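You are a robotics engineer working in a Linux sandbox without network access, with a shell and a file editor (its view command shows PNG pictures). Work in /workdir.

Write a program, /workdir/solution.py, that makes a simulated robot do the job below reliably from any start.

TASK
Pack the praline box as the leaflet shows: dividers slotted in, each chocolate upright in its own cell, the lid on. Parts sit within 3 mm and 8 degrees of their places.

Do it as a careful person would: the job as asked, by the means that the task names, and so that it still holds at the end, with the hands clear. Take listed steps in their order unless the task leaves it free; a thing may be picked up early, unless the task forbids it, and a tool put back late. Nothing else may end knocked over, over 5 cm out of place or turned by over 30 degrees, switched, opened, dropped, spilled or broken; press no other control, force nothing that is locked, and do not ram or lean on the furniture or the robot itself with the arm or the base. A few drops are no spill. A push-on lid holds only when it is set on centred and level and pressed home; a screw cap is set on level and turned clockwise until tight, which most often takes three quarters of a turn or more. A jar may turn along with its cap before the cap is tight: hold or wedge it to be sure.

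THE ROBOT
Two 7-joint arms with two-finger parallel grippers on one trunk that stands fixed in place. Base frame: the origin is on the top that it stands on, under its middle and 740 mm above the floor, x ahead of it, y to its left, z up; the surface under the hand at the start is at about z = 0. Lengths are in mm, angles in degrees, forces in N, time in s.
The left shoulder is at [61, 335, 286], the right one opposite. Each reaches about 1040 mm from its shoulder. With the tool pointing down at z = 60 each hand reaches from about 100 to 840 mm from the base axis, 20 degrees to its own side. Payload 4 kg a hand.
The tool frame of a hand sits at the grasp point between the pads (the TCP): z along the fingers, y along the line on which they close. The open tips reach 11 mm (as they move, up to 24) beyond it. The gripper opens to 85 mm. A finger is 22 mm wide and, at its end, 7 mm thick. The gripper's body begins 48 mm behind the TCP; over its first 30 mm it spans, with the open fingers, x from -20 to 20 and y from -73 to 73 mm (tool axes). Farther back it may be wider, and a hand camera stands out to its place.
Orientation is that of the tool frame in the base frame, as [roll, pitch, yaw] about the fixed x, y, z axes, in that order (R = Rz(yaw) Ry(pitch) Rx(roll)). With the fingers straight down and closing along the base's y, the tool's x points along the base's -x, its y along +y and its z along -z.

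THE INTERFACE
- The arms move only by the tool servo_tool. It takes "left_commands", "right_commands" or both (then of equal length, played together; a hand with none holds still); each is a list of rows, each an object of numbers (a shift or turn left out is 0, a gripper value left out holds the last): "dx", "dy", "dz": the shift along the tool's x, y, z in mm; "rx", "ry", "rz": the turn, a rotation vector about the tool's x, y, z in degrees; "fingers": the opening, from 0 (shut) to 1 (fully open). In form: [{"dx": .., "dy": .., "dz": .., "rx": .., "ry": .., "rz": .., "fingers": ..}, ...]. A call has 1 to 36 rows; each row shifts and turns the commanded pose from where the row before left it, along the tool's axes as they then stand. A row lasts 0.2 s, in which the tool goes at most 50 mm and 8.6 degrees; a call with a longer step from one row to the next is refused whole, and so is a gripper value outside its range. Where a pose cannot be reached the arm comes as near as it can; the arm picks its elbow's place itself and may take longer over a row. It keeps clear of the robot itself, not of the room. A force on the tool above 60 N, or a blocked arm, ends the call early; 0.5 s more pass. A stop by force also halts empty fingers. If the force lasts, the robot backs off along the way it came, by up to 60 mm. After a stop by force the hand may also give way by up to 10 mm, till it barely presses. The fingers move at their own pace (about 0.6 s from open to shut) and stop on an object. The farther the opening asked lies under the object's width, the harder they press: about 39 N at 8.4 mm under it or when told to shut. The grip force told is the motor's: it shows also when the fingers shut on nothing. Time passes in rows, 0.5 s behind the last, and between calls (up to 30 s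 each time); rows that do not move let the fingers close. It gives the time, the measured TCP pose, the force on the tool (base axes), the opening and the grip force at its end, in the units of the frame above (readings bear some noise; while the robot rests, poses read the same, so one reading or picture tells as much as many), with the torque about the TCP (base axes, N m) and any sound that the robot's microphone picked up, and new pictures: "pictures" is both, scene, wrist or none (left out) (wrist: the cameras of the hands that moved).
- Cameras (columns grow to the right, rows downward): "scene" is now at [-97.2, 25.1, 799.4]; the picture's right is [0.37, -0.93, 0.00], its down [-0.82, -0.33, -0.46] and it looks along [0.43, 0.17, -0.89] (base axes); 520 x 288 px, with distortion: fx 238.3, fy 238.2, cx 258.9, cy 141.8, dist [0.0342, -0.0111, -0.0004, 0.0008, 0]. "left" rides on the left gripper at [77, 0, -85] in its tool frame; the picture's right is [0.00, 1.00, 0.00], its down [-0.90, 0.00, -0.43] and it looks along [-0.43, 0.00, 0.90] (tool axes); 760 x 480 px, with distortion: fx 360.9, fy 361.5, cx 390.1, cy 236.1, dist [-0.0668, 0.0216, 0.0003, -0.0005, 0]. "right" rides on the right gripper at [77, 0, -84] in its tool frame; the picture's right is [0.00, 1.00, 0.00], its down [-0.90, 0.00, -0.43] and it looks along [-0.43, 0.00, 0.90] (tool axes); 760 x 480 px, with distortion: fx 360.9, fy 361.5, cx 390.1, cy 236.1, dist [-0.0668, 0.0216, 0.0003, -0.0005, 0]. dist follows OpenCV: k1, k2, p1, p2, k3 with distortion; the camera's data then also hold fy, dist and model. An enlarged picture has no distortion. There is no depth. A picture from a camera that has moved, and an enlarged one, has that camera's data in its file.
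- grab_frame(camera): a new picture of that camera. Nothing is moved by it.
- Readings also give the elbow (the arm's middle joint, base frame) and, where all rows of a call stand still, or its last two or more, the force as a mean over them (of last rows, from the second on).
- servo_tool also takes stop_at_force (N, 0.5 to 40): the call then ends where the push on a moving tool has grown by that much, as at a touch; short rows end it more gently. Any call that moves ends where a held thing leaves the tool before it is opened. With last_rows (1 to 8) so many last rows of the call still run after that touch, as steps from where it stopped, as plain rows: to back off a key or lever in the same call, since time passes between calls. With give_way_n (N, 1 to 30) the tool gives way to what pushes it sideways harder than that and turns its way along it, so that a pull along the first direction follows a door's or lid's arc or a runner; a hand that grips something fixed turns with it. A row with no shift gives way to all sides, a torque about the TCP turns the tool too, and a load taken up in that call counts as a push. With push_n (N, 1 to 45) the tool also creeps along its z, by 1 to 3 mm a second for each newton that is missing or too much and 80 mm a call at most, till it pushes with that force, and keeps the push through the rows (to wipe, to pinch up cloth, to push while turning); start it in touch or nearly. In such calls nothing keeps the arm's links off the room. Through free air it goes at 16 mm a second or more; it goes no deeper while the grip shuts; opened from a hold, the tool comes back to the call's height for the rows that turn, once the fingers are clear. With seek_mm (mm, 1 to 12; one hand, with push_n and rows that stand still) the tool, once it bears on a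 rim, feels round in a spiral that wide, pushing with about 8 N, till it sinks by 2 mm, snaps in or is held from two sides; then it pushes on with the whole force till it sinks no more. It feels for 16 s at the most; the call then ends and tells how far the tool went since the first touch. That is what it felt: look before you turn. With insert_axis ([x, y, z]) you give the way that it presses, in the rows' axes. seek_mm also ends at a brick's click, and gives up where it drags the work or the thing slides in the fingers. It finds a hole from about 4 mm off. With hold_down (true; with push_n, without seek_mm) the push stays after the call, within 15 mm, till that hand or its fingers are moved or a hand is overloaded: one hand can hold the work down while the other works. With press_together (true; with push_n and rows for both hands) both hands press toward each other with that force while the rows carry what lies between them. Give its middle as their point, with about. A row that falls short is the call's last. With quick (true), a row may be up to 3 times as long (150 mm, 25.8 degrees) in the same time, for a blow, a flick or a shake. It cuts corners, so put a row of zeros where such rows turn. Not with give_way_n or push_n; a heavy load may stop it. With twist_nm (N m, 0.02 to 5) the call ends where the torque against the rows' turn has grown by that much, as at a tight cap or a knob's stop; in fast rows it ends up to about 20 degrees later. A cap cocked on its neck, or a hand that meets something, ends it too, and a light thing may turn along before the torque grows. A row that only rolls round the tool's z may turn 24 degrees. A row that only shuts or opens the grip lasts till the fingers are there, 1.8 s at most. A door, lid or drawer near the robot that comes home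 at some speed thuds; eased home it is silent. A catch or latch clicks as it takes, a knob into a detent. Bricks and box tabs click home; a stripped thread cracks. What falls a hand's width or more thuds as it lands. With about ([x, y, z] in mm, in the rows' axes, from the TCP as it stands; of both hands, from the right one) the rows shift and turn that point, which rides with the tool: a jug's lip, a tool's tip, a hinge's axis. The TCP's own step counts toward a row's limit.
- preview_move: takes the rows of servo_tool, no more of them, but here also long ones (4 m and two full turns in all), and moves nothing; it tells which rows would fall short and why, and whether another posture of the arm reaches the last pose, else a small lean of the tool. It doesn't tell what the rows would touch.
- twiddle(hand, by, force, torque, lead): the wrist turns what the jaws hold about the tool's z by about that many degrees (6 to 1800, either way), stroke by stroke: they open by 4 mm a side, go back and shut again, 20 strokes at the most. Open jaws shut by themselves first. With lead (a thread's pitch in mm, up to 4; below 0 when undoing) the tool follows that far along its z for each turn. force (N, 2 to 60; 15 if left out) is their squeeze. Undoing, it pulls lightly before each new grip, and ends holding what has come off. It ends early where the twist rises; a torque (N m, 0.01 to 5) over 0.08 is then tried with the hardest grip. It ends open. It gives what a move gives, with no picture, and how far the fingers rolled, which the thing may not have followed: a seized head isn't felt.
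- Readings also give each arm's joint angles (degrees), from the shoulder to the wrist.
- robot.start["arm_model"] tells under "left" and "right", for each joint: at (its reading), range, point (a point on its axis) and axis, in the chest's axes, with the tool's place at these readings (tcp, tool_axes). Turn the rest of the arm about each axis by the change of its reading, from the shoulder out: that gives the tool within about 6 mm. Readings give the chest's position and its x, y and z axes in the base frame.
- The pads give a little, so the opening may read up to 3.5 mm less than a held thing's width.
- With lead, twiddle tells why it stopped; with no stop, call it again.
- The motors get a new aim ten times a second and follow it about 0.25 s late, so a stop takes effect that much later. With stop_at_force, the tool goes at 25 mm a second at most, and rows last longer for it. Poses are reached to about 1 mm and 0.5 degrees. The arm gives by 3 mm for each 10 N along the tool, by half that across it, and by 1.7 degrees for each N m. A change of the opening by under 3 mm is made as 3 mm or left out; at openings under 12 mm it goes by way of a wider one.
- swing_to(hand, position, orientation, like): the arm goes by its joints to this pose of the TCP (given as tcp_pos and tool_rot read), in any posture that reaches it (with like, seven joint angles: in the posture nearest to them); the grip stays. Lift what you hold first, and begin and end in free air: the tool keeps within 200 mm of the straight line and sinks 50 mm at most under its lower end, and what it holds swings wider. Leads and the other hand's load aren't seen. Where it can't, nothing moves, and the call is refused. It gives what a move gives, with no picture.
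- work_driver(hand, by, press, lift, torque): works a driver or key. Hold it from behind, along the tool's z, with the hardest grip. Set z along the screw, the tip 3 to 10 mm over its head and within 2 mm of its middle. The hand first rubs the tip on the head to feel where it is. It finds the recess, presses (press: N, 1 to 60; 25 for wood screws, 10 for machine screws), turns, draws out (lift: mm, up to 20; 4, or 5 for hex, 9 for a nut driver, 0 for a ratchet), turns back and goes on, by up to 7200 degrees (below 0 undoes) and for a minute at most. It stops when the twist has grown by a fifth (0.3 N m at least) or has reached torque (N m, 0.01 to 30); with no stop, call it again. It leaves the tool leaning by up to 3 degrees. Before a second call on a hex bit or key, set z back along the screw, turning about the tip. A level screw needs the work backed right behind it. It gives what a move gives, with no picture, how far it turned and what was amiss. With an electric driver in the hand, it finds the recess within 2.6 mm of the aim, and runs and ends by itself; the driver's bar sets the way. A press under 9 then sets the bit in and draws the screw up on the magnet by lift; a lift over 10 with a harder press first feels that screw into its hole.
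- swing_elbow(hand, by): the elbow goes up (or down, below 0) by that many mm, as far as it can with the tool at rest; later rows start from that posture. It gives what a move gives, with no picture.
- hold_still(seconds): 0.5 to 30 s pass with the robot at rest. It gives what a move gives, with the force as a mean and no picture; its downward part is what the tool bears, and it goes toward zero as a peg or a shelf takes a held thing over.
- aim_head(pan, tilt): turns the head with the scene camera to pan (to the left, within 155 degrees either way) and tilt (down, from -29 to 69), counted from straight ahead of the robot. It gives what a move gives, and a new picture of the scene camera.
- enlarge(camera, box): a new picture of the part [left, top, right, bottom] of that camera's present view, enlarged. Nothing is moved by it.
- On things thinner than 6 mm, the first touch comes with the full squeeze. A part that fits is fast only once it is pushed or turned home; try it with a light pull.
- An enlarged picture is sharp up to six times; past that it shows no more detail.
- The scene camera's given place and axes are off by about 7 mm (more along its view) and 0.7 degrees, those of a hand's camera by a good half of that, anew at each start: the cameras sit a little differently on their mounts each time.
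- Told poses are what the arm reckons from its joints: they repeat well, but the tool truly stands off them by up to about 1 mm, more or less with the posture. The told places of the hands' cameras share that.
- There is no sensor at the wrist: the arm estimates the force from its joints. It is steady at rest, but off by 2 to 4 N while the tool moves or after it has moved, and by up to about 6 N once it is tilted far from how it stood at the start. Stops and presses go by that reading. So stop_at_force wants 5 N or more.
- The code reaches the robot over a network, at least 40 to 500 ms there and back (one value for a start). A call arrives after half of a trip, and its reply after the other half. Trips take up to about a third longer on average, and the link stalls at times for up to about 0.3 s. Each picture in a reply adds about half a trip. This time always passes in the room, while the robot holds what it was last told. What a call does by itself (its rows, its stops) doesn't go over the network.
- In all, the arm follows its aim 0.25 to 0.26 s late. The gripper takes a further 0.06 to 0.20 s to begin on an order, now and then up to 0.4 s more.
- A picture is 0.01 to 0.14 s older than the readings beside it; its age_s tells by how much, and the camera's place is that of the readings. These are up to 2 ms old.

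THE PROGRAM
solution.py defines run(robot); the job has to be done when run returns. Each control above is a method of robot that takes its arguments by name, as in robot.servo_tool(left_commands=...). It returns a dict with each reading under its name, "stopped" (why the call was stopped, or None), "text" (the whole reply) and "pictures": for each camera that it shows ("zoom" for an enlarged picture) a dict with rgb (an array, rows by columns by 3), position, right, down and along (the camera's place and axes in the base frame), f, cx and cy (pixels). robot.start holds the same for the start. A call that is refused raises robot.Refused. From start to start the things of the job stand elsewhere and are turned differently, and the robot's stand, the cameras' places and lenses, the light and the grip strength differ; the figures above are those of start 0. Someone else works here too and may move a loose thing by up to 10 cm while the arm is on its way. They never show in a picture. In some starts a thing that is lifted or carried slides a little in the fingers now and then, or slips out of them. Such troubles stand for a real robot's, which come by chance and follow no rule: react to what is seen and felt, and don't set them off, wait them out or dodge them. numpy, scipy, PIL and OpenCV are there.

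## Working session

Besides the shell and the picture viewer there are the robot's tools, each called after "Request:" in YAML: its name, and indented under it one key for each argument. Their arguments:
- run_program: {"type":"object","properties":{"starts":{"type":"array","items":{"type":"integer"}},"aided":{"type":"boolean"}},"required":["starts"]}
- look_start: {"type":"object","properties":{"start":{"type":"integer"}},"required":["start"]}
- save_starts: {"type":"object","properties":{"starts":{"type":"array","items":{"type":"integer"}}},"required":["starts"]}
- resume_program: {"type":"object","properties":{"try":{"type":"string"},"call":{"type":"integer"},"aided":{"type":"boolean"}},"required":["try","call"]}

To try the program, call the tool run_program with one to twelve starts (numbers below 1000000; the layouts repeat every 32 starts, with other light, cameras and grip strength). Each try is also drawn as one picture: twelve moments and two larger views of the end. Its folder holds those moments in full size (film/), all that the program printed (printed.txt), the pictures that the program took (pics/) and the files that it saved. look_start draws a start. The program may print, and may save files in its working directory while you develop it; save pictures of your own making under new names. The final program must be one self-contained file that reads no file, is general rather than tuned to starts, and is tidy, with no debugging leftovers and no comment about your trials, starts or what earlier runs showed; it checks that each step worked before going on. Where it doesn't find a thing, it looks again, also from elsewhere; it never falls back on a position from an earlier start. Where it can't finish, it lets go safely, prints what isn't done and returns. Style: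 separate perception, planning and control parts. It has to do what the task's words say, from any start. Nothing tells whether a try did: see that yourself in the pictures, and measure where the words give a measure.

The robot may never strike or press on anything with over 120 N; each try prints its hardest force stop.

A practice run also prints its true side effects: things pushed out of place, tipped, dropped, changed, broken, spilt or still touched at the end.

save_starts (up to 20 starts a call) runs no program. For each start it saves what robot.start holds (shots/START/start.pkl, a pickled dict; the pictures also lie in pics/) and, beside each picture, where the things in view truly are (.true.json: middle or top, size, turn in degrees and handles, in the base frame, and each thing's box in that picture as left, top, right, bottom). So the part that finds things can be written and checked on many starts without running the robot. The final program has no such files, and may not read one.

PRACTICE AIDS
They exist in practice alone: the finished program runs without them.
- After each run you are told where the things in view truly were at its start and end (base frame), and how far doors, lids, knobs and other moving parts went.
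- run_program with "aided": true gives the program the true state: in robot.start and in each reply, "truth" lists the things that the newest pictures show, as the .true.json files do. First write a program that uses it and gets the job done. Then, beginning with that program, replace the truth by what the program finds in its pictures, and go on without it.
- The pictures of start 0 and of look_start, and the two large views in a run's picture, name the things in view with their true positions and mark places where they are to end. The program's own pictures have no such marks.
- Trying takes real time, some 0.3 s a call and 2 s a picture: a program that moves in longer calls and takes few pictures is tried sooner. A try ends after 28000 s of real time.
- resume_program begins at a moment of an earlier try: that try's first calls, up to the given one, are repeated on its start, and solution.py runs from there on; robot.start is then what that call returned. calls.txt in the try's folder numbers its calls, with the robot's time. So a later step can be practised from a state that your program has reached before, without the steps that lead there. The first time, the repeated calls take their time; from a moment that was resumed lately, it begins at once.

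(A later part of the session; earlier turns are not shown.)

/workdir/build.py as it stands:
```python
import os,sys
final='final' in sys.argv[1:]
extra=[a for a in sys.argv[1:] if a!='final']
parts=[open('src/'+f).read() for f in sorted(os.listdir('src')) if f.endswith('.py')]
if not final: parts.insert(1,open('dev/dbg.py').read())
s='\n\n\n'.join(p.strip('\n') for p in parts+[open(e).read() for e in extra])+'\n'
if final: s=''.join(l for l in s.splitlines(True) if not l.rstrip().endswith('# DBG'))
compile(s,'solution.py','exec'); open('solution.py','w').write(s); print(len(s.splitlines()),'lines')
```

Request:
run_program:
  starts: [238,239,240,241,242,243,244,245,246,247,248,249]

```text
start 238: the program ran to its end; ended at 914 s after 554 calls; force stops 0; side effects: none; picture: runs/076_start238/film.png
truly, at the start (base frame, mm): long divider strip middle [201.0, 313.0, 22.0], turned -94.0 degrees; long divider strip middle [234.0, 311.0, 22.0], turned -94.0 degrees; short divider strip middle [267.0, 309.0, 22.0], turned -94.0 degrees; short divider strip middle [300.0, 306.0, 22.0], turned -94.0 degrees; ribboned lid middle [403.0, 300.0, 38.0], turned -94.0 degrees; cherry bonbon middle [292.0, -262.0, 16.0], turned -95.0 degrees; pistachio praline middle [278.0, -422.0, 16.0], turned -55.0 degrees; white truffle middle [285.0, -342.0, 16.0], turned -15.0 degrees; hazelnut praline middle [364.0, -349.0, 16.0], turned 25.0 degrees; foil bonbon middle [357.0, -429.0, 16.0], turned 65.0 degrees; hazelnut praline middle [372.0, -270.0, 16.0], turned 105.0 degrees; white truffle middle [215.0, -336.0, 16.0], turned 145.0 degrees; pistachio praline middle [208.0, -416.0, 16.0], turned -175.0 degrees; cherry bonbon middle [222.0, -256.0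, 16.0], turned -135.0 degrees; praline leaflet middle [617.0, 16.0, 133.0], turned -88.0 degrees; praline box middle [325.0, -15.0, 34.0], turned -90.0 degrees
truly, at the end (base frame, mm): ribboned lid middle [327.0, -16.0, 52.0], turned 90.0 degrees
The box is packed.

start 239: the program ran to its end; ended at 1023 s after 586 calls; force stops 0; side effects: none; picture: runs/076_start239/film.png
truly, at the start (base frame, mm): long divider strip middle [151.0, 62.0, 22.0], turned -88.0 degrees; long divider strip middle [184.0, 63.0, 22.0], turned -88.0 degrees; short divider strip middle [217.0, 65.0, 22.0], turned -88.0 degrees; short divider strip middle [250.0, 66.0, 22.0], turned -88.0 degrees; ribboned lid middle [353.0, 70.0, 38.0], turned -88.0 degrees; cherry bonbon middle [253.0, -460.0, 16.0], turned -79.0 degrees; pistachio praline middle [282.0, -618.0, 16.0], turned -39.0 degrees; white truffle middle [267.0, -539.0, 16.0], turned 1.0 degrees; hazelnut praline middle [346.0, -524.0, 16.0], turned 41.0 degrees; foil bonbon middle [361.0, -603.0, 16.0], turned 81.0 degrees; hazelnut praline middle [331.0, -446.0, 16.0], turned 121.0 degrees; praline leaflet middle [591.0, -171.0, 133.0], turned -85.0 degrees; praline tray middle [287.0, -535.0, 6.0], turned -79.0 degrees; praline box middle [325.0, -215.0, 34.0], turned -90.0 degrees; packing jig middle [325.0, -215.0, 13.0], turned -90.0 degrees; divider board middle [284.0, 67.0, 10.0], turned -88.0 degrees
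truly, at the end (base frame, mm): ribboned lid middle [327.0, -215.0, 52.0], turned 90.0 degrees; praline tray middle [287.0, -535.0, 6.0], turned -79.0 degrees; fountain parts board middle [120.0, 940.0, 10.0], turned -90.0 degrees
long divider: it slipped out of the fingers
The box is packed.

start 240: the program ran to its end; ended at 832 s after 522 calls; force stops 0; side effects: none; picture: runs/076_start240/film.png
truly, at the start (base frame, mm): long divider strip middle [130.0, 85.0, 22.0], turned -79.0 degrees; long divider strip middle [162.0, 91.0, 22.0], turned -79.0 degrees; short divider strip middle [195.0, 98.0, 22.0], turned -79.0 degrees; short divider strip middle [227.0, 104.0, 22.0], turned -79.0 degrees; ribboned lid middle [328.0, 125.0, 38.0], turned -79.0 degrees; cherry bonbon middle [298.0, -481.0, 16.0], turned -84.0 degrees; pistachio praline middle [315.0, -640.0, 16.0], turned -44.0 degrees; white truffle middle [306.0, -561.0, 16.0], turned -4.0 degrees; hazelnut praline middle [386.0, -552.0, 16.0], turned 36.0 degrees; foil bonbon middle [394.0, -631.0, 16.0], turned 76.0 degrees; hazelnut praline middle [377.0, -472.0, 16.0], turned 116.0 degrees; white truffle middle [237.0, -568.0, 16.0], turned 156.0 degrees; pistachio praline middle [245.0, -648.0, 16.0], turned -164.0 degrees; cherry bonbon middle [228.0, -489.0, 16.0], turned -124.0 degrees; praline leaflet middle [563.0, -147.0, 133.0], turned -92.0 degrees; praline tray middle [326.0, -558.0, 6.0], turned -84.0 degrees
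truly, at the end (base frame, mm): ribboned lid middle [327.0, -214.0, 52.0], turned 90.0 degrees; praline tray middle [326.0, -558.0, 6.0], turned -84.0 degrees; fountain parts board middle [120.0, 940.0, 10.0], turned -90.0 degrees
The box is packed.

start 241: the program ran to its end; ended at 847 s after 430 calls; force stops 0; side effects: none; picture: runs/076_start241/film.png
truly, at the start (base frame, mm): long divider strip middle [222.0, 478.0, 22.0], turned -80.0 degrees; short divider strip middle [255.0, 483.0, 22.0], turned -80.0 degrees; short divider strip middle [287.0, 489.0, 22.0], turned -80.0 degrees; ribboned lid middle [389.0, 506.0, 38.0], turned -80.0 degrees; cherry bonbon middle [195.0, -48.0, 16.0], turned -92.0 degrees; pistachio praline middle [190.0, -208.0, 16.0], turned -52.0 degrees; white truffle middle [192.0, -128.0, 16.0], turned -12.0 degrees; hazelnut praline middle [272.0, -130.0, 16.0], turned 28.0 degrees; foil bonbon middle [270.0, -210.0, 16.0], turned 68.0 degrees; hazelnut praline middle [275.0, -50.0, 16.0], turned 108.0 degrees; white truffle middle [122.0, -126.0, 16.0], turned 148.0 degrees; pistachio praline middle [120.0, -206.0, 16.0], turned -172.0 degrees; cherry bonbon middle [125.0, -46.0, 16.0], turned -132.0 degrees; divider board middle [321.0, 495.0, 10.0], turned -80.0 degrees; praline box middle [325.0, 185.0, 34.0], turned -90.0 degrees; praline tray middle [212.0, -129.0, 6.0], turned -92.0 degrees
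truly, at the end (base frame, mm): ribboned lid middle [325.0, 186.0, 52.0], turned 90.0 degrees; divider board middle [322.0, 495.0, 10.0], turned -80.0 degrees
short divider: the fingers met something
short divider: it does not sit in its slots
The box is packed.

start 242: the program ran to its end; ended at 633 s after 395 calls; force stops 0; side effects: none; picture: runs/076_start242/film.png
truly, at the start (base frame, mm): long divider strip middle [202.0, 350.0, 22.0], turned -90.0 degrees; long divider strip middle [235.0, 351.0, 22.0], turned -90.0 degrees; short divider strip middle [268.0, 351.0, 22.0], turned -90.0 degrees; short divider strip middle [301.0, 351.0, 22.0], turned -90.0 degrees; ribboned lid middle [404.0, 352.0, 38.0], turned -90.0 degrees; cherry bonbon middle [327.0, -193.0, 16.0], turned -104.0 degrees; pistachio praline middle [288.0, -348.0, 16.0], turned -64.0 degrees; white truffle middle [308.0, -271.0, 16.0], turned -24.0 degrees; hazelnut praline middle [385.0, -290.0, 16.0], turned 16.0 degrees; foil bonbon middle [366.0, -368.0, 16.0], turned 56.0 degrees; hazelnut praline middle [405.0, -213.0, 16.0], turned 96.0 degrees; white truffle middle [240.0, -253.0, 16.0], turned 136.0 degrees; pistachio praline middle [220.0, -331.0, 16.0], turned 176.0 degrees; cherry bonbon middle [259.0, -176.0, 16.0], turned -144.0 degrees; praline leaflet middle [629.0, 35.0, 133.0], turned -90.0 degrees; praline tray middle [327.0, -275.0, 6.0], turned -104.0 degrees
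truly, at the end (base frame, mm): ribboned lid middle [326.0, 34.0, 52.0], turned -90.0 degrees
The box is packed.

start 243: the program ran to its end; ended at 731 s after 488 calls; force stops 0; side effects: none; picture: runs/076_start243/film.png
truly, at the start (base frame, mm): long divider strip middle [195.0, 466.0, 22.0], turned -78.0 degrees; short divider strip middle [227.0, 473.0, 22.0], turned -78.0 degrees; short divider strip middle [259.0, 480.0, 22.0], turned -78.0 degrees; ribboned lid middle [360.0, 501.0, 38.0], turned -78.0 degrees; cherry bonbon middle [245.0, -20.0, 16.0], turned -87.0 degrees; pistachio praline middle [254.0, -180.0, 16.0], turned -47.0 degrees; white truffle middle [250.0, -100.0, 16.0], turned -7.0 degrees; hazelnut praline middle [329.0, -96.0, 16.0], turned 33.0 degrees; foil bonbon middle [334.0, -175.0, 16.0], turned 73.0 degrees; hazelnut praline middle [325.0, -16.0, 16.0], turned 113.0 degrees; white truffle middle [180.0, -105.0, 16.0], turned 153.0 degrees; pistachio praline middle [184.0, -184.0, 16.0], turned -167.0 degrees; cherry bonbon middle [175.0, -25.0, 16.0], turned -127.0 degrees; praline leaflet middle [606.0, 129.0, 133.0], turned -88.0 degrees; praline tray middle [269.0, -99.0, 6.0], turned -87.0 degrees; divider board middle [293.0, 487.0, 10.0], turned -78.0 degrees
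truly, at the end (base frame, mm): ribboned lid middle [327.0, 185.0, 52.0], turned -90.0 degrees; divider board middle [294.0, 487.0, 10.0], turned -78.0 degrees
pistachio praline: the fingers closed on nothing
The box is packed.

start 244: the program ran to its end; ended at 699 s after 456 calls; force stops 0; side effects: none; picture: runs/076_start244/film.png
truly, at the start (base frame, mm): ribboned lid middle [256.0, 548.0, 38.0], turned -107.0 degrees; cherry bonbon middle [282.0, -23.0, 16.0], turned -102.0 degrees; pistachio praline middle [250.0, -179.0, 16.0], turned -62.0 degrees; white truffle middle [266.0, -101.0, 16.0], turned -22.0 degrees; hazelnut praline middle [344.0, -117.0, 16.0], turned 18.0 degrees; foil bonbon middle [328.0, -196.0, 16.0], turned 58.0 degrees; hazelnut praline middle [361.0, -39.0, 16.0], turned 98.0 degrees; white truffle middle [198.0, -87.0, 16.0], turned 138.0 degrees; pistachio praline middle [181.0, -165.0, 16.0], turned 178.0 degrees; cherry bonbon middle [214.0, -8.0, 16.0], turned -142.0 degrees; praline box middle [275.0, 235.0, 34.0], turned -90.0 degrees; packing jig middle [275.0, 235.0, 13.0], turned -90.0 degrees; praline tray middle [286.0, -105.0, 6.0], turned -102.0 degrees; praline leaflet middle [579.0, 235.0, 133.0], turned -90.0 degrees; divider board middle [190.0, 568.0, 10.0], turned -107.0 degrees
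truly, at the end (base frame, mm): ribboned lid middle [276.0, 233.0, 52.0], turned 90.0 degrees; divider board middle [190.0, 568.0, 10.0], turned -107.0 degrees; mould cup board middle [295.0, -920.0, 10.0], turned -90.0 degrees
The box is packed.

start 245: the program ran to its end; ended at 870 s after 567 calls; force stops 0; side effects: none; picture: runs/076_start245/film.png
truly, at the start (base frame, mm): long divider strip middle [143.0, 130.0, 22.0], turned -93.0 degrees; long divider strip middle [176.0, 129.0, 22.0], turned -93.0 degrees; short divider strip middle [209.0, 127.0, 22.0], turned -93.0 degrees; short divider strip middle [242.0, 126.0, 22.0], turned -93.0 degrees; ribboned lid middle [344.0, 121.0, 38.0], turned -93.0 degrees; cherry bonbon middle [245.0, -454.0, 16.0], turned -93.0 degrees; pistachio praline middle [238.0, -614.0, 16.0], turned -53.0 degrees; white truffle middle [242.0, -534.0, 16.0], turned -13.0 degrees; hazelnut praline middle [322.0, -538.0, 16.0], turned 27.0 degrees; foil bonbon middle [318.0, -618.0, 16.0], turned 67.0 degrees; hazelnut praline middle [325.0, -458.0, 16.0], turned 107.0 degrees; praline leaflet middle [563.0, -192.0, 133.0], turned -93.0 degrees; praline tray middle [262.0, -535.0, 6.0], turned -93.0 degrees; praline box middle [325.0, -215.0, 34.0], turned -90.0 degrees; packing jig middle [325.0, -215.0, 13.0], turned -90.0 degrees; divider board middle [275.0, 125.0, 10.0], turned -93.0 degrees
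truly, at the end (base frame, mm): ribboned lid middle [326.0, -215.0, 52.0], turned 90.0 degrees; praline tray middle [262.0, -535.0, 6.0], turned -93.0 degrees
foil praline: the fingers closed on nothing
The box is packed.

start 246: the program ran to its end; ended at 608 s after 386 calls; force stops 0; side effects: none; picture: runs/076_start246/film.png
truly, at the start (base frame, mm): long divider strip middle [194.0, 281.0, 22.0], turned -84.0 degrees; long divider strip middle [227.0, 285.0, 22.0], turned -84.0 degrees; short divider strip middle [260.0, 288.0, 22.0], turned -84.0 degrees; short divider strip middle [293.0, 292.0, 22.0], turned -84.0 degrees; ribboned lid middle [395.0, 304.0, 38.0], turned -84.0 degrees; cherry bonbon middle [309.0, -229.0, 16.0], turned -96.0 degrees; pistachio praline middle [293.0, -389.0, 16.0], turned -56.0 degrees; white truffle middle [301.0, -309.0, 16.0], turned -16.0 degrees; hazelnut praline middle [381.0, -317.0, 16.0], turned 24.0 degrees; foil bonbon middle [372.0, -397.0, 16.0], turned 64.0 degrees; hazelnut praline middle [389.0, -238.0, 16.0], turned 104.0 degrees; white truffle middle [231.0, -302.0, 16.0], turned 144.0 degrees; pistachio praline middle [223.0, -381.0, 16.0], turned -176.0 degrees; cherry bonbon middle [240.0, -222.0, 16.0], turned -136.0 degrees; praline leaflet middle [610.0, -59.0, 133.0], turned -92.0 degrees; praline tray middle [321.0, -311.0, 6.0], turned -96.0 degrees
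truly, at the end (base frame, mm): ribboned lid middle [325.0, -15.0, 52.0], turned -90.0 degrees
The box is packed.

start 247: the program ran to its end; ended at 654 s after 403 calls; force stops 0; side effects: none; picture: runs/076_start247/film.png
truly, at the start (base frame, mm): long divider strip middle [209.0, 388.0, 22.0], turned -84.0 degrees; long divider strip middle [242.0, 391.0, 22.0], turned -84.0 degrees; short divider strip middle [275.0, 394.0, 22.0], turned -84.0 degrees; short divider strip middle [308.0, 397.0, 22.0], turned -84.0 degrees; ribboned lid middle [410.0, 407.0, 38.0], turned -84.0 degrees; cherry bonbon middle [286.0, -166.0, 16.0], turned -74.0 degrees; pistachio praline middle [331.0, -319.0, 16.0], turned -34.0 degrees; white truffle middle [309.0, -242.0, 16.0], turned 6.0 degrees; hazelnut praline middle [385.0, -220.0, 16.0], turned 46.0 degrees; foil bonbon middle [408.0, -297.0, 16.0], turned 86.0 degrees; hazelnut praline middle [363.0, -143.0, 16.0], turned 126.0 degrees; white truffle middle [241.0, -262.0, 16.0], turned 166.0 degrees; pistachio praline middle [264.0, -339.0, 16.0], turned -154.0 degrees; cherry bonbon middle [219.0, -185.0, 16.0], turned -114.0 degrees; praline leaflet middle [629.0, 85.0, 133.0], turned -90.0 degrees; praline box middle [325.0, 85.0, 34.0], turned -90.0 degrees
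truly, at the end (base frame, mm): ribboned lid middle [327.0, 84.0, 52.0], turned -90.0 degrees; divider board middle [341.0, 400.0, 10.0], turned -84.0 degrees
The box is packed.

start 248: the program ran to its end; ended at 664 s after 449 calls; force stops 0; side effects: none; picture: runs/076_start248/film.png
truly, at the start (base frame, mm): long divider strip middle [192.0, 316.0, 22.0], turned -93.0 degrees; long divider strip middle [225.0, 315.0, 22.0], turned -93.0 degrees; short divider strip middle [258.0, 313.0, 22.0], turned -93.0 degrees; short divider strip middle [291.0, 312.0, 22.0], turned -93.0 degrees; ribboned lid middle [394.0, 307.0, 38.0], turned -93.0 degrees; cherry bonbon middle [291.0, -233.0, 16.0], turned -97.0 degrees; pistachio praline middle [273.0, -392.0, 16.0], turned -57.0 degrees; white truffle middle [282.0, -312.0, 16.0], turned -17.0 degrees; hazelnut praline middle [362.0, -322.0, 16.0], turned 23.0 degrees; foil bonbon middle [352.0, -401.0, 16.0], turned 63.0 degrees; hazelnut praline middle [371.0, -242.0, 16.0], turned 103.0 degrees; white truffle middle [213.0, -304.0, 16.0], turned 143.0 degrees; pistachio praline middle [203.0, -384.0, 16.0], turned -177.0 degrees; cherry bonbon middle [222.0, -225.0, 16.0], turned -137.0 degrees; praline leaflet middle [595.0, 33.0, 133.0], turned -90.0 degrees; praline box middle [325.0, -15.0, 34.0], turned -90.0 degrees
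truly, at the end (base frame, mm): ribboned lid middle [325.0, -16.0, 52.0], turned 90.0 degrees
white praline: the fingers closed on nothing
The box is packed.

start 249: the program ran to its end; ended at 1036 s after 600 calls; force stops 0; side effects: none; picture: runs/076_start249/film.png
truly, at the start (base frame, mm): long divider strip middle [147.0, 63.0, 22.0], turned -79.0 degrees; long divider strip middle [179.0, 69.0, 22.0], turned -79.0 degrees; short divider strip middle [212.0, 75.0, 22.0], turned -79.0 degrees; short divider strip middle [244.0, 82.0, 22.0], turned -79.0 degrees; ribboned lid middle [345.0, 101.0, 38.0], turned -79.0 degrees; cherry bonbon middle [266.0, -480.0, 16.0], turned -99.0 degrees; pistachio praline middle [242.0, -638.0, 16.0], turned -59.0 degrees; white truffle middle [254.0, -559.0, 16.0], turned -19.0 degrees; hazelnut praline middle [333.0, -571.0, 16.0], turned 21.0 degrees; foil bonbon middle [321.0, -651.0, 16.0], turned 61.0 degrees; hazelnut praline middle [345.0, -492.0, 16.0], turned 101.0 degrees; white truffle middle [185.0, -549.0, 16.0], turned 141.0 degrees; pistachio praline middle [173.0, -628.0, 16.0], turned -179.0 degrees; cherry bonbon middle [197.0, -470.0, 16.0], turned -139.0 degrees; praline tray middle [274.0, -562.0, 6.0], turned -99.0 degrees; praline leaflet middle [589.0, -267.0, 133.0], turned -93.0 degrees
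truly, at the end (base frame, mm): ribboned lid middle [326.0, -215.0, 52.0], turned 90.0 degrees; praline tray middle [274.0, -562.0, 6.0], turned -99.0 degrees; fountain parts board middle [120.0, 940.0, 10.0], turned -90.0 degrees
hazelnut praline: the fingers closed on nothing
The box is packed.
```

```bash
cd /workdir && cat dev/x23.py && python3 build.py final dev/x23.py
```

```text
BASE = {'chest position': [0.0, -0.0, 285.8], 'chest axes': [[1.0, -0.0002, 0.0], [0.0002, 1.0, 0.0], [0.0, 0.0, 1.0]], 'arm_model': {'left': {'point': [[60.0, 330.0, -128.3]]}, 'right': {'point': [[60.0, -330.0, -128.3]]}}}


def run(robot):
    link = Link(robot)
    hands = {side: Hand(link, side, BASE) for side in ("left", "right")}
    truth = link.call("grab_frame", camera="scene")["truth"]
    t = next(t for t in truth if "lid" in t["name"])
    lid = Frame.flat(*t["centre"][:2], 34, wrap(t["yaw"] + 90, 180))
    print("lid", t["centre"], t["yaw"], t["tilt"])
    for hand in hands.values():
        hand.model.keep_out = leaflet_keep_out(lid)
    cost, side, pose = min(((effort(h.model, part @ grip) + c, s, part @ grip) for s, h in hands.items() for part in turns([lid])
                            for grip, c in lid_grips()), key=lambda o: o[0])
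    hand, other = hands[side], hands["left" if side == "right" else "right"]
    hand.travel(pose.raised(50), cruise=150, opening=34)
    hand.move(pose, step=8)
    hand.grip(lid, 0, 10, load_spheres("lid"))
    hand.rise(110, step=4)
    hand.travel(parking_pose(hand.model), cruise=150)
    seen = {}
    point = lid.origin
    for eye in ([0, 0, 230], [-80, 0, 220], [0, 90, 220], [0, -90, 220]):
        pose = min(views_of(point, np.array(eye, float)), key=lambda o: o[1] + other.model.strain(o[0]))[0]
        other.travel(pose, cruise=150, opening=85)
        for t in link.call("grab_frame", camera=other.side)["truth"]:
            seen[t["name"], tuple(np.round(np.array(t["centre"]) / 10))] = t
        if sum("divider strip" in k[0] for k in seen) >= 4 and any(k[0] == "praline box" for k in seen):
            break
    b = next(t for t in seen.values() if t["name"] == "praline box")
    box = Frame.flat(*b["centre"][:2], 0, wrap(b["yaw"] + 90, 180))
    out = [f"box {b['centre']} yaw {b['yaw']}"]
    for cell, kind in CELLS.items():
        e = [(box.into(t["centre"]) - [*(PITCH * cell), 34], t["tilt"], wrap(t["yaw"] - b["yaw"], 180)) for t in seen.values() if kind in t["name"]]
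        e, tilt, yaw = min(e, key=lambda p: np.linalg.norm(p[0]))
        out.append(f"{kind[:3]} {np.linalg.norm(e):.1f}/{tilt:.0f}" + (f"/turn {yaw:.0f}" if kind == "white" else ""))
    for kind, sign in product(STRIP_LENGTH, (1, -1)):
        seat = box @ slot_frame(kind, sign)
        e = [(np.linalg.norm(seat.into(t["centre"]) - [0, 0, 9]), wrap(t["yaw"] - seat.yaw, 180), t["tilt"]) for t in seen.values() if kind + " divider" in t["name"]]
        out.append(kind + (" %.1f/%.0f/%.0f" % min(e) if e else " unseen"))
    print("; ".join(out))
2157 lines
```

Request:
resume_program:
  try: "076_start238"
  call: 554
  aided: true

```text
start 238: the program ran to its end; ended at 946 s after 11 calls; force stops 0; side effects: pb lid is still touched; picture: runs/077_start238/film.png
truly, at the start (base frame, mm): long divider strip middle [201.0, 313.0, 22.0], turned -94.0 degrees; long divider strip middle [234.0, 311.0, 22.0], turned -94.0 degrees; short divider strip middle [267.0, 309.0, 22.0], turned -94.0 degrees; short divider strip middle [300.0, 306.0, 22.0], turned -94.0 degrees; ribboned lid middle [403.0, 300.0, 38.0], turned -94.0 degrees; cherry bonbon middle [292.0, -262.0, 16.0], turned -95.0 degrees; pistachio praline middle [278.0, -422.0, 16.0], turned -55.0 degrees; white truffle middle [285.0, -342.0, 16.0], turned -15.0 degrees; hazelnut praline middle [364.0, -349.0, 16.0], turned 25.0 degrees; foil bonbon middle [357.0, -429.0, 16.0], turned 65.0 degrees; hazelnut praline middle [372.0, -270.0, 16.0], turned 105.0 degrees; white truffle middle [215.0, -336.0, 16.0], turned 145.0 degrees; pistachio praline middle [208.0, -416.0, 16.0], turned -175.0 degrees; cherry bonbon middle [222.0, -256.0, 16.0], turned -135.0 degrees; praline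 leaflet middle [617.0, 16.0, 133.0], turned -88.0 degrees; praline box middle [325.0, -15.0, 34.0], turned -90.0 degrees
truly, at the end (base frame, mm): long divider strip middle [304.0, -16.0, 31.0], turned -90.0 degrees; long divider strip middle [349.0, -16.0, 31.0], turned -90.0 degrees; short divider strip middle [326.0, 8.0, 31.0], turned 180.0 degrees; short divider strip middle [327.0, -40.0, 31.0], turned -180.0 degrees; ribboned lid middle [200.0, 661.0, 312.0], turned 60.0 degrees; cherry bonbon middle [371.0, -64.0, 34.0], turned 94.0 degrees; pistachio praline middle [371.0, -16.0, 34.0], turned 156.0 degrees; white truffle middle [283.0, -65.0, 34.0], turned 93.0 degrees; hazelnut praline middle [328.0, -65.0, 34.0], turned 65.0 degrees; foil bonbon middle [326.0, -15.0, 34.0], turned 62.0 degrees; hazelnut praline middle [326.0, 31.0, 34.0], turned 89.0 degrees; white truffle middle [372.0, 32.0, 34.0], turned -89.0 degrees; pistachio praline middle [283.0, -16.0, 34.0], turned -85.0 degrees; cherry bonbon middle [282.0, 33.0, 34.0], turned -93.0 degrees; praline box middle [326.0, -16.0, 34.0], turned -90.0 degrees; packing jig middle [326.0, -15.0, 13.0], turned -90.0 degrees
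lid [327.0, -16.0, 52.0] 90.0 0
box [326.0, -16.0, 34.0] yaw -90.0; foi 1.0/0; haz 1.4/0; haz 2.1/0; pis 0.6/0; pis 1.4/0; whi 1.6/0/turn 1; whi 1.5/0/turn 3; che 0.7/0; che 0.7/0; long 0.8/0/0; long 0.2/0/0; short 0.2/0/0; short 1.0/0/0
```

Request:
resume_program:
  try: "076_start239"
  call: 586
  aided: true

```text
start 239: the program ran to its end; ended at 1063 s after 15 calls; force stops 0; side effects: pb lid is still touched; picture: runs/078_start239/film.png
truly, at the start (base frame, mm): long divider strip middle [151.0, 62.0, 22.0], turned -88.0 degrees; long divider strip middle [184.0, 63.0, 22.0], turned -88.0 degrees; short divider strip middle [217.0, 65.0, 22.0], turned -88.0 degrees; short divider strip middle [250.0, 66.0, 22.0], turned -88.0 degrees; ribboned lid middle [353.0, 70.0, 38.0], turned -88.0 degrees; cherry bonbon middle [253.0, -460.0, 16.0], turned -79.0 degrees; pistachio praline middle [282.0, -618.0, 16.0], turned -39.0 degrees; white truffle middle [267.0, -539.0, 16.0], turned 1.0 degrees; hazelnut praline middle [346.0, -524.0, 16.0], turned 41.0 degrees; foil bonbon middle [361.0, -603.0, 16.0], turned 81.0 degrees; hazelnut praline middle [331.0, -446.0, 16.0], turned 121.0 degrees; praline leaflet middle [591.0, -171.0, 133.0], turned -85.0 degrees; praline tray middle [287.0, -535.0, 6.0], turned -79.0 degrees; praline box middle [325.0, -215.0, 34.0], turned -90.0 degrees; packing jig middle [325.0, -215.0, 13.0], turned -90.0 degrees; divider board middle [284.0, 67.0, 10.0], turned -88.0 degrees
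truly, at the end (base frame, mm): long divider strip middle [304.0, -215.0, 31.0], turned 90.0 degrees; long divider strip middle [349.0, -215.0, 31.0], turned 90.0 degrees; short divider strip middle [327.0, -191.0, 31.0], turned -180.0 degrees; short divider strip middle [327.0, -240.0, 31.0], turned 0.0 degrees; ribboned lid middle [200.0, 659.0, 313.0], turned -120.0 degrees; cherry bonbon middle [371.0, -264.0, 34.0], turned -3.0 degrees; pistachio praline middle [371.0, -215.0, 34.0], turned -130.0 degrees; white truffle middle [372.0, -167.0, 34.0], turned 93.0 degrees; hazelnut praline middle [327.0, -168.0, 34.0], turned 87.0 degrees; foil bonbon middle [327.0, -216.0, 34.0], turned -159.0 degrees; hazelnut praline middle [328.0, -263.0, 34.0], turned -166.0 degrees; white truffle middle [281.0, -263.0, 34.0], turned -92.0 degrees; pistachio praline middle [281.0, -214.0, 34.0], turned -148.0 degrees; cherry bonbon middle [283.0, -167.0, 34.0], turned -17.0 degrees; praline box middle [326.0, -215.0, 34.0], turned -90.0 degrees; packing jig middle [326.0, -215.0, 13.0], turned -90.0 degrees
lid [327.0, -215.0, 52.0] 90.0 0
box [326.0, -215.0, 34.0] yaw -90.0; foi 1.4/0; haz 1.7/0; haz 2.0/0; pis 0.6/0; pis 1.2/0; whi 1.6/0/turn 3; whi 0.7/0/turn -2; che 0.8/0; che 1.5/0; long 0.8/0/0; long 0.2/0/0; short 1.0/0/0; short 1.3/0/0
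```

Request:
resume_program:
  try: "076_start240"
  call: 522
  aided: true

```text
start 240: the program ran to its end; ended at 867 s after 13 calls; force stops 0; side effects: pb lid is still touched; picture: runs/079_start240/film.png
truly, at the start (base frame, mm): long divider strip middle [130.0, 85.0, 22.0], turned -79.0 degrees; long divider strip middle [162.0, 91.0, 22.0], turned -79.0 degrees; short divider strip middle [195.0, 98.0, 22.0], turned -79.0 degrees; short divider strip middle [227.0, 104.0, 22.0], turned -79.0 degrees; ribboned lid middle [328.0, 125.0, 38.0], turned -79.0 degrees; cherry bonbon middle [298.0, -481.0, 16.0], turned -84.0 degrees; pistachio praline middle [315.0, -640.0, 16.0], turned -44.0 degrees; white truffle middle [306.0, -561.0, 16.0], turned -4.0 degrees; hazelnut praline middle [386.0, -552.0, 16.0], turned 36.0 degrees; foil bonbon middle [394.0, -631.0, 16.0], turned 76.0 degrees; hazelnut praline middle [377.0, -472.0, 16.0], turned 116.0 degrees; white truffle middle [237.0, -568.0, 16.0], turned 156.0 degrees; pistachio praline middle [245.0, -648.0, 16.0], turned -164.0 degrees; cherry bonbon middle [228.0, -489.0, 16.0], turned -124.0 degrees; praline leaflet middle [563.0, -147.0, 133.0], turned -92.0 degrees; praline tray middle [326.0, -558.0, 6.0], turned -84.0 degrees
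truly, at the end (base frame, mm): long divider strip middle [348.0, -214.0, 31.0], turned 90.0 degrees; long divider strip middle [304.0, -214.0, 31.0], turned 90.0 degrees; short divider strip middle [327.0, -190.0, 31.0], turned -180.0 degrees; short divider strip middle [327.0, -238.0, 31.0], turned 0.0 degrees; ribboned lid middle [200.0, 659.0, 315.0], turned -120.0 degrees; cherry bonbon middle [371.0, -264.0, 34.0], turned -1.0 degrees; pistachio praline middle [371.0, -214.0, 34.0], turned 105.0 degrees; white truffle middle [372.0, -166.0, 34.0], turned 87.0 degrees; hazelnut praline middle [326.0, -165.0, 34.0], turned -120.0 degrees; foil bonbon middle [326.0, -214.0, 34.0], turned -131.0 degrees; hazelnut praline middle [327.0, -262.0, 34.0], turned 159.0 degrees; white truffle middle [282.0, -263.0, 34.0], turned -87.0 degrees; pistachio praline middle [283.0, -215.0, 34.0], turned -141.0 degrees; cherry bonbon middle [283.0, -166.0, 34.0], turned -24.0 degrees; praline box middle [326.0, -214.0, 34.0], turned -90.0 degrees; packing jig middle [326.0, -215.0, 13.0], turned -90.0 degrees
lid [327.0, -214.0, 52.0] 90.0 0
box [326.0, -214.0, 34.0] yaw -90.0; foi 0.0/0; haz 0.6/0; haz 1.1/0; pis 0.6/0; pis 1.7/0; whi 1.6/0/turn -3; whi 0.7/0/turn 3; che 1.7/0; che 1.5/0; long 0.2/0/0; long 0.2/0/0; short 1.0/0/0; short 1.0/0/0
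```

Request:
resume_program:
  try: "076_start241"
  call: 430
  aided: true

```text
start 241: the program ran to its end; ended at 879 s after 11 calls; force stops 0; side effects: pb lid is still touched; picture: runs/080_start241/film.png
truly, at the start (base frame, mm): long divider strip middle [222.0, 478.0, 22.0], turned -80.0 degrees; short divider strip middle [255.0, 483.0, 22.0], turned -80.0 degrees; short divider strip middle [287.0, 489.0, 22.0], turned -80.0 degrees; ribboned lid middle [389.0, 506.0, 38.0], turned -80.0 degrees; cherry bonbon middle [195.0, -48.0, 16.0], turned -92.0 degrees; pistachio praline middle [190.0, -208.0, 16.0], turned -52.0 degrees; white truffle middle [192.0, -128.0, 16.0], turned -12.0 degrees; hazelnut praline middle [272.0, -130.0, 16.0], turned 28.0 degrees; foil bonbon middle [270.0, -210.0, 16.0], turned 68.0 degrees; hazelnut praline middle [275.0, -50.0, 16.0], turned 108.0 degrees; white truffle middle [122.0, -126.0, 16.0], turned 148.0 degrees; pistachio praline middle [120.0, -206.0, 16.0], turned -172.0 degrees; cherry bonbon middle [125.0, -46.0, 16.0], turned -132.0 degrees; divider board middle [321.0, 495.0, 10.0], turned -80.0 degrees; praline box middle [325.0, 185.0, 34.0], turned -90.0 degrees; praline tray middle [212.0, -129.0, 6.0], turned -92.0 degrees
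truly, at the end (base frame, mm): long divider strip middle [303.0, 185.0, 31.0], turned -90.0 degrees; long divider strip middle [347.0, 186.0, 31.0], turned 90.0 degrees; short divider strip middle [325.0, 161.0, 31.0], turned 180.0 degrees; short divider strip middle [325.0, 210.0, 31.0], turned 0.0 degrees; ribboned lid middle [201.0, 660.0, 315.0], turned 60.0 degrees; cherry bonbon middle [281.0, 235.0, 34.0], turned -135.0 degrees; pistachio praline middle [370.0, 186.0, 34.0], turned -47.0 degrees; white truffle middle [369.0, 235.0, 34.0], turned 86.0 degrees; hazelnut praline middle [326.0, 138.0, 34.0], turned 40.0 degrees; foil bonbon middle [325.0, 185.0, 34.0], turned 44.0 degrees; hazelnut praline middle [325.0, 233.0, 34.0], turned 149.0 degrees; white truffle middle [282.0, 137.0, 34.0], turned 95.0 degrees; pistachio praline middle [281.0, 185.0, 34.0], turned 137.0 degrees; cherry bonbon middle [369.0, 138.0, 34.0], turned 55.0 degrees; praline box middle [325.0, 186.0, 34.0], turned -90.0 degrees; packing jig middle [325.0, 185.0, 13.0], turned -90.0 degrees
lid [325.0, 186.0, 52.0] 90.0 0
box [325.0, 186.0, 34.0] yaw -90.0; foi 1.0/0; haz 1.4/0; haz 1.1/0; pis 0.6/0; pis 1.1/0; whi 0.7/0/turn -4; whi 1.5/0/turn 5; che 0.6/0; che 0.7/0; long 0.2/0/0; long 1.0/0/0; short 0.2/0/0; short 0.8/0/0
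```

```bash
cd /workdir && md5sum solution.py dev/final_v5.py && wc -l solution.py && ls runs | tail -8
```

```text
75f4c3732caade1713ae66e919c3d916  solution.py
732f9f6dc27abda93ae647a671cfda7f  dev/final_v5.py
2157 solution.py
076_start246
076_start247
076_start248
076_start249
077_start238
078_start239
079_start240
080_start241
```

Request:
resume_program:
  try: "076_start242"
  call: 395
  aided: true

```text
start 242: the program ran to its end; ended at 662 s after 13 calls; force stops 0; side effects: pb lid is still touched; picture: runs/081_start242/film.png
truly, at the start (base frame, mm): long divider strip middle [202.0, 350.0, 22.0], turned -90.0 degrees; long divider strip middle [235.0, 351.0, 22.0], turned -90.0 degrees; short divider strip middle [268.0, 351.0, 22.0], turned -90.0 degrees; short divider strip middle [301.0, 351.0, 22.0], turned -90.0 degrees; ribboned lid middle [404.0, 352.0, 38.0], turned -90.0 degrees; cherry bonbon middle [327.0, -193.0, 16.0], turned -104.0 degrees; pistachio praline middle [288.0, -348.0, 16.0], turned -64.0 degrees; white truffle middle [308.0, -271.0, 16.0], turned -24.0 degrees; hazelnut praline middle [385.0, -290.0, 16.0], turned 16.0 degrees; foil bonbon middle [366.0, -368.0, 16.0], turned 56.0 degrees; hazelnut praline middle [405.0, -213.0, 16.0], turned 96.0 degrees; white truffle middle [240.0, -253.0, 16.0], turned 136.0 degrees; pistachio praline middle [220.0, -331.0, 16.0], turned 176.0 degrees; cherry bonbon middle [259.0, -176.0, 16.0], turned -144.0 degrees; praline leaflet middle [629.0, 35.0, 133.0], turned -90.0 degrees; praline tray middle [327.0, -275.0, 6.0], turned -104.0 degrees
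truly, at the end (base frame, mm): long divider strip middle [304.0, 35.0, 31.0], turned -90.0 degrees; long divider strip middle [348.0, 35.0, 31.0], turned -90.0 degrees; short divider strip middle [326.0, 59.0, 31.0], turned 180.0 degrees; short divider strip middle [326.0, 11.0, 31.0], turned 180.0 degrees; ribboned lid middle [198.0, 661.0, 314.0], turned -120.0 degrees; cherry bonbon middle [281.0, 83.0, 34.0], turned 87.0 degrees; pistachio praline middle [281.0, 34.0, 34.0], turned 175.0 degrees; white truffle middle [370.0, 84.0, 34.0], turned 88.0 degrees; hazelnut praline middle [325.0, -14.0, 34.0], turned 176.0 degrees; foil bonbon middle [326.0, 34.0, 34.0], turned 59.0 degrees; hazelnut praline middle [325.0, 83.0, 34.0], turned -100.0 degrees; white truffle middle [282.0, -14.0, 34.0], turned 94.0 degrees; pistachio praline middle [370.0, 34.0, 34.0], turned -67.0 degrees; cherry bonbon middle [371.0, -15.0, 34.0], turned 56.0 degrees; praline box middle [326.0, 35.0, 34.0], turned -90.0 degrees; packing jig middle [325.0, 35.0, 13.0], turned -90.0 degrees
lid [326.0, 34.0, 52.0] -90.0 0
box [326.0, 35.0, 34.0] yaw -90.0; foi 1.0/0; haz 1.1/0; haz 1.2/0; pis 1.1/0; pis 1.2/0; whi 0.7/0/turn -2; whi 0.7/0/turn 4; che 1.7/0; che 0.7/0; long 0.2/0/0; long 0.2/0/0; short 0.2/0/0; short 0.2/0/0
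```

Request:
resume_program:
  try: "076_start243"
  call: 488
  aided: true

```text
start 243: the program ran to its end; ended at 763 s after 14 calls; force stops 0; side effects: pb lid is still touched; picture: runs/082_start243/film.png
truly, at the start (base frame, mm): long divider strip middle [195.0, 466.0, 22.0], turned -78.0 degrees; short divider strip middle [227.0, 473.0, 22.0], turned -78.0 degrees; short divider strip middle [259.0, 480.0, 22.0], turned -78.0 degrees; ribboned lid middle [360.0, 501.0, 38.0], turned -78.0 degrees; cherry bonbon middle [245.0, -20.0, 16.0], turned -87.0 degrees; pistachio praline middle [254.0, -180.0, 16.0], turned -47.0 degrees; white truffle middle [250.0, -100.0, 16.0], turned -7.0 degrees; hazelnut praline middle [329.0, -96.0, 16.0], turned 33.0 degrees; foil bonbon middle [334.0, -175.0, 16.0], turned 73.0 degrees; hazelnut praline middle [325.0, -16.0, 16.0], turned 113.0 degrees; white truffle middle [180.0, -105.0, 16.0], turned 153.0 degrees; pistachio praline middle [184.0, -184.0, 16.0], turned -167.0 degrees; cherry bonbon middle [175.0, -25.0, 16.0], turned -127.0 degrees; praline leaflet middle [606.0, 129.0, 133.0], turned -88.0 degrees; praline tray middle [269.0, -99.0, 6.0], turned -87.0 degrees; divider board middle [293.0, 487.0, 10.0], turned -78.0 degrees
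truly, at the end (base frame, mm): long divider strip middle [304.0, 185.0, 31.0], turned 90.0 degrees; long divider strip middle [348.0, 185.0, 31.0], turned -90.0 degrees; short divider strip middle [326.0, 161.0, 31.0], turned 180.0 degrees; short divider strip middle [326.0, 209.0, 31.0], turned 180.0 degrees; ribboned lid middle [201.0, 659.0, 316.0], turned -120.0 degrees; cherry bonbon middle [282.0, 234.0, 34.0], turned -40.0 degrees; pistachio praline middle [282.0, 186.0, 34.0], turned -67.0 degrees; white truffle middle [370.0, 234.0, 34.0], turned 92.0 degrees; hazelnut praline middle [327.0, 235.0, 34.0], turned -2.0 degrees; foil bonbon middle [327.0, 185.0, 34.0], turned -157.0 degrees; hazelnut praline middle [327.0, 136.0, 34.0], turned -57.0 degrees; white truffle middle [282.0, 136.0, 34.0], turned 92.0 degrees; pistachio praline middle [371.0, 186.0, 34.0], turned -163.0 degrees; cherry bonbon middle [371.0, 136.0, 34.0], turned 63.0 degrees; praline box middle [326.0, 185.0, 34.0], turned -90.0 degrees; packing jig middle [326.0, 185.0, 13.0], turned -90.0 degrees
lid [327.0, 185.0, 52.0] -90.0 0
box [326.0, 185.0, 34.0] yaw -90.0; foi 1.0/0; haz 1.9/0; haz 1.2/0; pis 1.2/0; pis 1.1/0; whi 0.7/0/turn 2; whi 0.7/0/turn 2; che 0.8/0; che 0.7/0; long 0.2/0/0; long 0.2/0/0; short 0.2/0/0; short 0.2/0/0
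```

Request:
resume_program:
  try: "076_start244"
  call: 456
  aided: true

```text
start 244: the program ran to its end; ended at 735 s after 13 calls; force stops 0; side effects: pb lid is still touched; picture: runs/083_start244/film.png
truly, at the start (base frame, mm): ribboned lid middle [256.0, 548.0, 38.0], turned -107.0 degrees; cherry bonbon middle [282.0, -23.0, 16.0], turned -102.0 degrees; pistachio praline middle [250.0, -179.0, 16.0], turned -62.0 degrees; white truffle middle [266.0, -101.0, 16.0], turned -22.0 degrees; hazelnut praline middle [344.0, -117.0, 16.0], turned 18.0 degrees; foil bonbon middle [328.0, -196.0, 16.0], turned 58.0 degrees; hazelnut praline middle [361.0, -39.0, 16.0], turned 98.0 degrees; white truffle middle [198.0, -87.0, 16.0], turned 138.0 degrees; pistachio praline middle [181.0, -165.0, 16.0], turned 178.0 degrees; cherry bonbon middle [214.0, -8.0, 16.0], turned -142.0 degrees; praline box middle [275.0, 235.0, 34.0], turned -90.0 degrees; packing jig middle [275.0, 235.0, 13.0], turned -90.0 degrees; praline tray middle [286.0, -105.0, 6.0], turned -102.0 degrees; praline leaflet middle [579.0, 235.0, 133.0], turned -90.0 degrees; divider board middle [190.0, 568.0, 10.0], turned -107.0 degrees
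truly, at the end (base frame, mm): long divider strip middle [298.0, 233.0, 31.0], turned 90.0 degrees; long divider strip middle [254.0, 234.0, 31.0], turned 90.0 degrees; short divider strip middle [276.0, 258.0, 31.0], turned -180.0 degrees; short divider strip middle [276.0, 209.0, 31.0], turned 180.0 degrees; ribboned lid middle [199.0, -660.0, 310.0], turned -60.0 degrees; cherry bonbon middle [321.0, 184.0, 34.0], turned -65.0 degrees; pistachio praline middle [320.0, 234.0, 34.0], turned 87.0 degrees; white truffle middle [320.0, 282.0, 34.0], turned -87.0 degrees; hazelnut praline middle [276.0, 184.0, 34.0], turned 58.0 degrees; foil bonbon middle [276.0, 234.0, 34.0], turned 30.0 degrees; hazelnut praline middle [275.0, 282.0, 34.0], turned 2.0 degrees; white truffle middle [231.0, 187.0, 34.0], turned 93.0 degrees; pistachio praline middle [232.0, 234.0, 34.0], turned 147.0 degrees; cherry bonbon middle [233.0, 281.0, 34.0], turned -96.0 degrees; praline box middle [276.0, 234.0, 34.0], turned -90.0 degrees; packing jig middle [276.0, 234.0, 13.0], turned -90.0 degrees
lid [276.0, 233.0, 52.0] 90.0 0
box [276.0, 234.0, 34.0] yaw -90.0; foi 0.0/0; haz 1.1/0; haz 1.6/0; pis 0.4/0; pis 0.4/0; whi 0.6/0/turn 3; whi 1.5/0/turn 3; che 1.7/0; che 2.0/0; long 1.0/0/0; long 0.2/0/0; short 0.2/0/0; short 0.8/0/0
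```

Request:
resume_program:
  try: "076_start245"
  call: 567
  aided: true

```text
start 245: the program ran to its end; ended at 906 s after 14 calls; force stops 0; side effects: pb lid is still touched; picture: runs/084_start245/film.png
truly, at the start (base frame, mm): long divider strip middle [143.0, 130.0, 22.0], turned -93.0 degrees; long divider strip middle [176.0, 129.0, 22.0], turned -93.0 degrees; short divider strip middle [209.0, 127.0, 22.0], turned -93.0 degrees; short divider strip middle [242.0, 126.0, 22.0], turned -93.0 degrees; ribboned lid middle [344.0, 121.0, 38.0], turned -93.0 degrees; cherry bonbon middle [245.0, -454.0, 16.0], turned -93.0 degrees; pistachio praline middle [238.0, -614.0, 16.0], turned -53.0 degrees; white truffle middle [242.0, -534.0, 16.0], turned -13.0 degrees; hazelnut praline middle [322.0, -538.0, 16.0], turned 27.0 degrees; foil bonbon middle [318.0, -618.0, 16.0], turned 67.0 degrees; hazelnut praline middle [325.0, -458.0, 16.0], turned 107.0 degrees; praline leaflet middle [563.0, -192.0, 133.0], turned -93.0 degrees; praline tray middle [262.0, -535.0, 6.0], turned -93.0 degrees; praline box middle [325.0, -215.0, 34.0], turned -90.0 degrees; packing jig middle [325.0, -215.0, 13.0], turned -90.0 degrees; divider board middle [275.0, 125.0, 10.0], turned -93.0 degrees
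truly, at the end (base frame, mm): long divider strip middle [348.0, -215.0, 31.0], turned 90.0 degrees; long divider strip middle [303.0, -215.0, 31.0], turned 90.0 degrees; short divider strip middle [326.0, -191.0, 31.0], turned -180.0 degrees; short divider strip middle [326.0, -239.0, 31.0], turned -180.0 degrees; ribboned lid middle [197.0, 660.0, 314.0], turned -120.0 degrees; cherry bonbon middle [370.0, -263.0, 34.0], turned -27.0 degrees; pistachio praline middle [369.0, -215.0, 34.0], turned 65.0 degrees; white truffle middle [371.0, -167.0, 34.0], turned 88.0 degrees; hazelnut praline middle [326.0, -168.0, 34.0], turned -153.0 degrees; foil bonbon middle [326.0, -216.0, 34.0], turned 144.0 degrees; hazelnut praline middle [326.0, -263.0, 34.0], turned 176.0 degrees; white truffle middle [280.0, -264.0, 34.0], turned -88.0 degrees; pistachio praline middle [281.0, -215.0, 34.0], turned -149.0 degrees; cherry bonbon middle [281.0, -168.0, 34.0], turned -150.0 degrees; praline box middle [325.0, -215.0, 34.0], turned -90.0 degrees; packing jig middle [325.0, -215.0, 13.0], turned -90.0 degrees
lid [326.0, -215.0, 52.0] 90.0 0
box [325.0, -215.0, 34.0] yaw -90.0; foi 1.4/0; haz 1.7/0; haz 1.1/0; pis 0.4/0; pis 0.4/0; whi 1.6/0/turn -2; whi 0.8/0/turn 2; che 0.7/0; che 1.5/0; long 0.8/0/0; long 0.2/0/0; short 1.0/0/0; short 1.0/0/0
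```

```bash
cd /workdir && md5sum solution.py dev/final_v5.py && wc -l solution.py && ls runs | tail -4
```

```text
75f4c3732caade1713ae66e919c3d916  solution.py
732f9f6dc27abda93ae647a671cfda7f  dev/final_v5.py
2157 solution.py
081_start242
082_start243
083_start244
084_start245
```

Request:
resume_program:
  try: "076_start246"
  call: 386
  aided: true

```text
start 246: the program ran to its end; ended at 637 s after 12 calls; force stops 0; side effects: pb lid is still touched; picture: runs/085_start246/film.png
truly, at the start (base frame, mm): long divider strip middle [194.0, 281.0, 22.0], turned -84.0 degrees; long divider strip middle [227.0, 285.0, 22.0], turned -84.0 degrees; short divider strip middle [260.0, 288.0, 22.0], turned -84.0 degrees; short divider strip middle [293.0, 292.0, 22.0], turned -84.0 degrees; ribboned lid middle [395.0, 304.0, 38.0], turned -84.0 degrees; cherry bonbon middle [309.0, -229.0, 16.0], turned -96.0 degrees; pistachio praline middle [293.0, -389.0, 16.0], turned -56.0 degrees; white truffle middle [301.0, -309.0, 16.0], turned -16.0 degrees; hazelnut praline middle [381.0, -317.0, 16.0], turned 24.0 degrees; foil bonbon middle [372.0, -397.0, 16.0], turned 64.0 degrees; hazelnut praline middle [389.0, -238.0, 16.0], turned 104.0 degrees; white truffle middle [231.0, -302.0, 16.0], turned 144.0 degrees; pistachio praline middle [223.0, -381.0, 16.0], turned -176.0 degrees; cherry bonbon middle [240.0, -222.0, 16.0], turned -136.0 degrees; praline leaflet middle [610.0, -59.0, 133.0], turned -92.0 degrees; praline tray middle [321.0, -311.0, 6.0], turned -96.0 degrees
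truly, at the end (base frame, mm): long divider strip middle [347.0, -15.0, 31.0], turned -90.0 degrees; long divider strip middle [303.0, -14.0, 31.0], turned -90.0 degrees; short divider strip middle [325.0, 9.0, 31.0], turned 180.0 degrees; short divider strip middle [325.0, -38.0, 31.0], turned 180.0 degrees; ribboned lid middle [200.0, 660.0, 314.0], turned -120.0 degrees; cherry bonbon middle [282.0, 35.0, 34.0], turned 93.0 degrees; pistachio praline middle [371.0, -15.0, 34.0], turned 125.0 degrees; white truffle middle [282.0, -62.0, 34.0], turned 88.0 degrees; hazelnut praline middle [326.0, -62.0, 34.0], turned 64.0 degrees; foil bonbon middle [326.0, -15.0, 34.0], turned -55.0 degrees; hazelnut praline middle [326.0, 33.0, 34.0], turned -94.0 degrees; white truffle middle [370.0, 35.0, 34.0], turned -92.0 degrees; pistachio praline middle [281.0, -15.0, 34.0], turned -85.0 degrees; cherry bonbon middle [371.0, -63.0, 34.0], turned 61.0 degrees; praline box middle [325.0, -15.0, 34.0], turned -90.0 degrees; packing jig middle [325.0, -15.0, 13.0], turned -90.0 degrees
lid [325.0, -15.0, 52.0] -90.0 0
box [325.0, -15.0, 34.0] yaw -90.0; foi 1.0/0; haz 1.1/0; haz 1.7/0; pis 1.6/0; pis 0.4/0; whi 1.7/0/turn -2; whi 2.0/0/turn -2; che 1.6/0; che 2.1/0; long 0.2/0/0; long 1.0/0/0; short 0.2/0/0; short 1.2/0/0
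```

Request:
resume_program:
  try: "076_start247"
  call: 403
  aided: true

```text
start 247: the program ran to its end; ended at 684 s after 14 calls; force stops 0; side effects: pb lid is still touched; picture: runs/086_start247/film.png
truly, at the start (base frame, mm): long divider strip middle [209.0, 388.0, 22.0], turned -84.0 degrees; long divider strip middle [242.0, 391.0, 22.0], turned -84.0 degrees; short divider strip middle [275.0, 394.0, 22.0], turned -84.0 degrees; short divider strip middle [308.0, 397.0, 22.0], turned -84.0 degrees; ribboned lid middle [410.0, 407.0, 38.0], turned -84.0 degrees; cherry bonbon middle [286.0, -166.0, 16.0], turned -74.0 degrees; pistachio praline middle [331.0, -319.0, 16.0], turned -34.0 degrees; white truffle middle [309.0, -242.0, 16.0], turned 6.0 degrees; hazelnut praline middle [385.0, -220.0, 16.0], turned 46.0 degrees; foil bonbon middle [408.0, -297.0, 16.0], turned 86.0 degrees; hazelnut praline middle [363.0, -143.0, 16.0], turned 126.0 degrees; white truffle middle [241.0, -262.0, 16.0], turned 166.0 degrees; pistachio praline middle [264.0, -339.0, 16.0], turned -154.0 degrees; cherry bonbon middle [219.0, -185.0, 16.0], turned -114.0 degrees; praline leaflet middle [629.0, 85.0, 133.0], turned -90.0 degrees; praline box middle [325.0, 85.0, 34.0], turned -90.0 degrees
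truly, at the end (base frame, mm): long divider strip middle [305.0, 85.0, 31.0], turned -90.0 degrees; long divider strip middle [349.0, 84.0, 31.0], turned -90.0 degrees; short divider strip middle [326.0, 109.0, 31.0], turned -180.0 degrees; short divider strip middle [327.0, 61.0, 31.0], turned -180.0 degrees; ribboned lid middle [200.0, 660.0, 316.0], turned -120.0 degrees; cherry bonbon middle [283.0, 134.0, 34.0], turned -116.0 degrees; pistachio praline middle [371.0, 85.0, 34.0], turned 145.0 degrees; white truffle middle [371.0, 134.0, 34.0], turned 86.0 degrees; hazelnut praline middle [328.0, 36.0, 34.0], turned -153.0 degrees; foil bonbon middle [328.0, 84.0, 34.0], turned 85.0 degrees; hazelnut praline middle [325.0, 134.0, 34.0], turned 169.0 degrees; white truffle middle [283.0, 35.0, 34.0], turned -93.0 degrees; pistachio praline middle [283.0, 85.0, 34.0], turned 116.0 degrees; cherry bonbon middle [371.0, 37.0, 34.0], turned 87.0 degrees; praline box middle [327.0, 85.0, 34.0], turned -90.0 degrees; packing jig middle [326.0, 85.0, 13.0], turned -90.0 degrees
lid [327.0, 84.0, 52.0] -90.0 0
box [327.0, 85.0, 34.0] yaw -90.0; foi 1.4/0; haz 2.1/0; haz 1.2/0; pis 0.4/0; pis 0.4/0; whi 0.7/0/turn -4; whi 1.6/0/turn -3; che 0.6/0; che 0.7/0; long 1.0/0/0; long 0.2/0/0; short 1.0/0/0; short 0.2/0/0
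```

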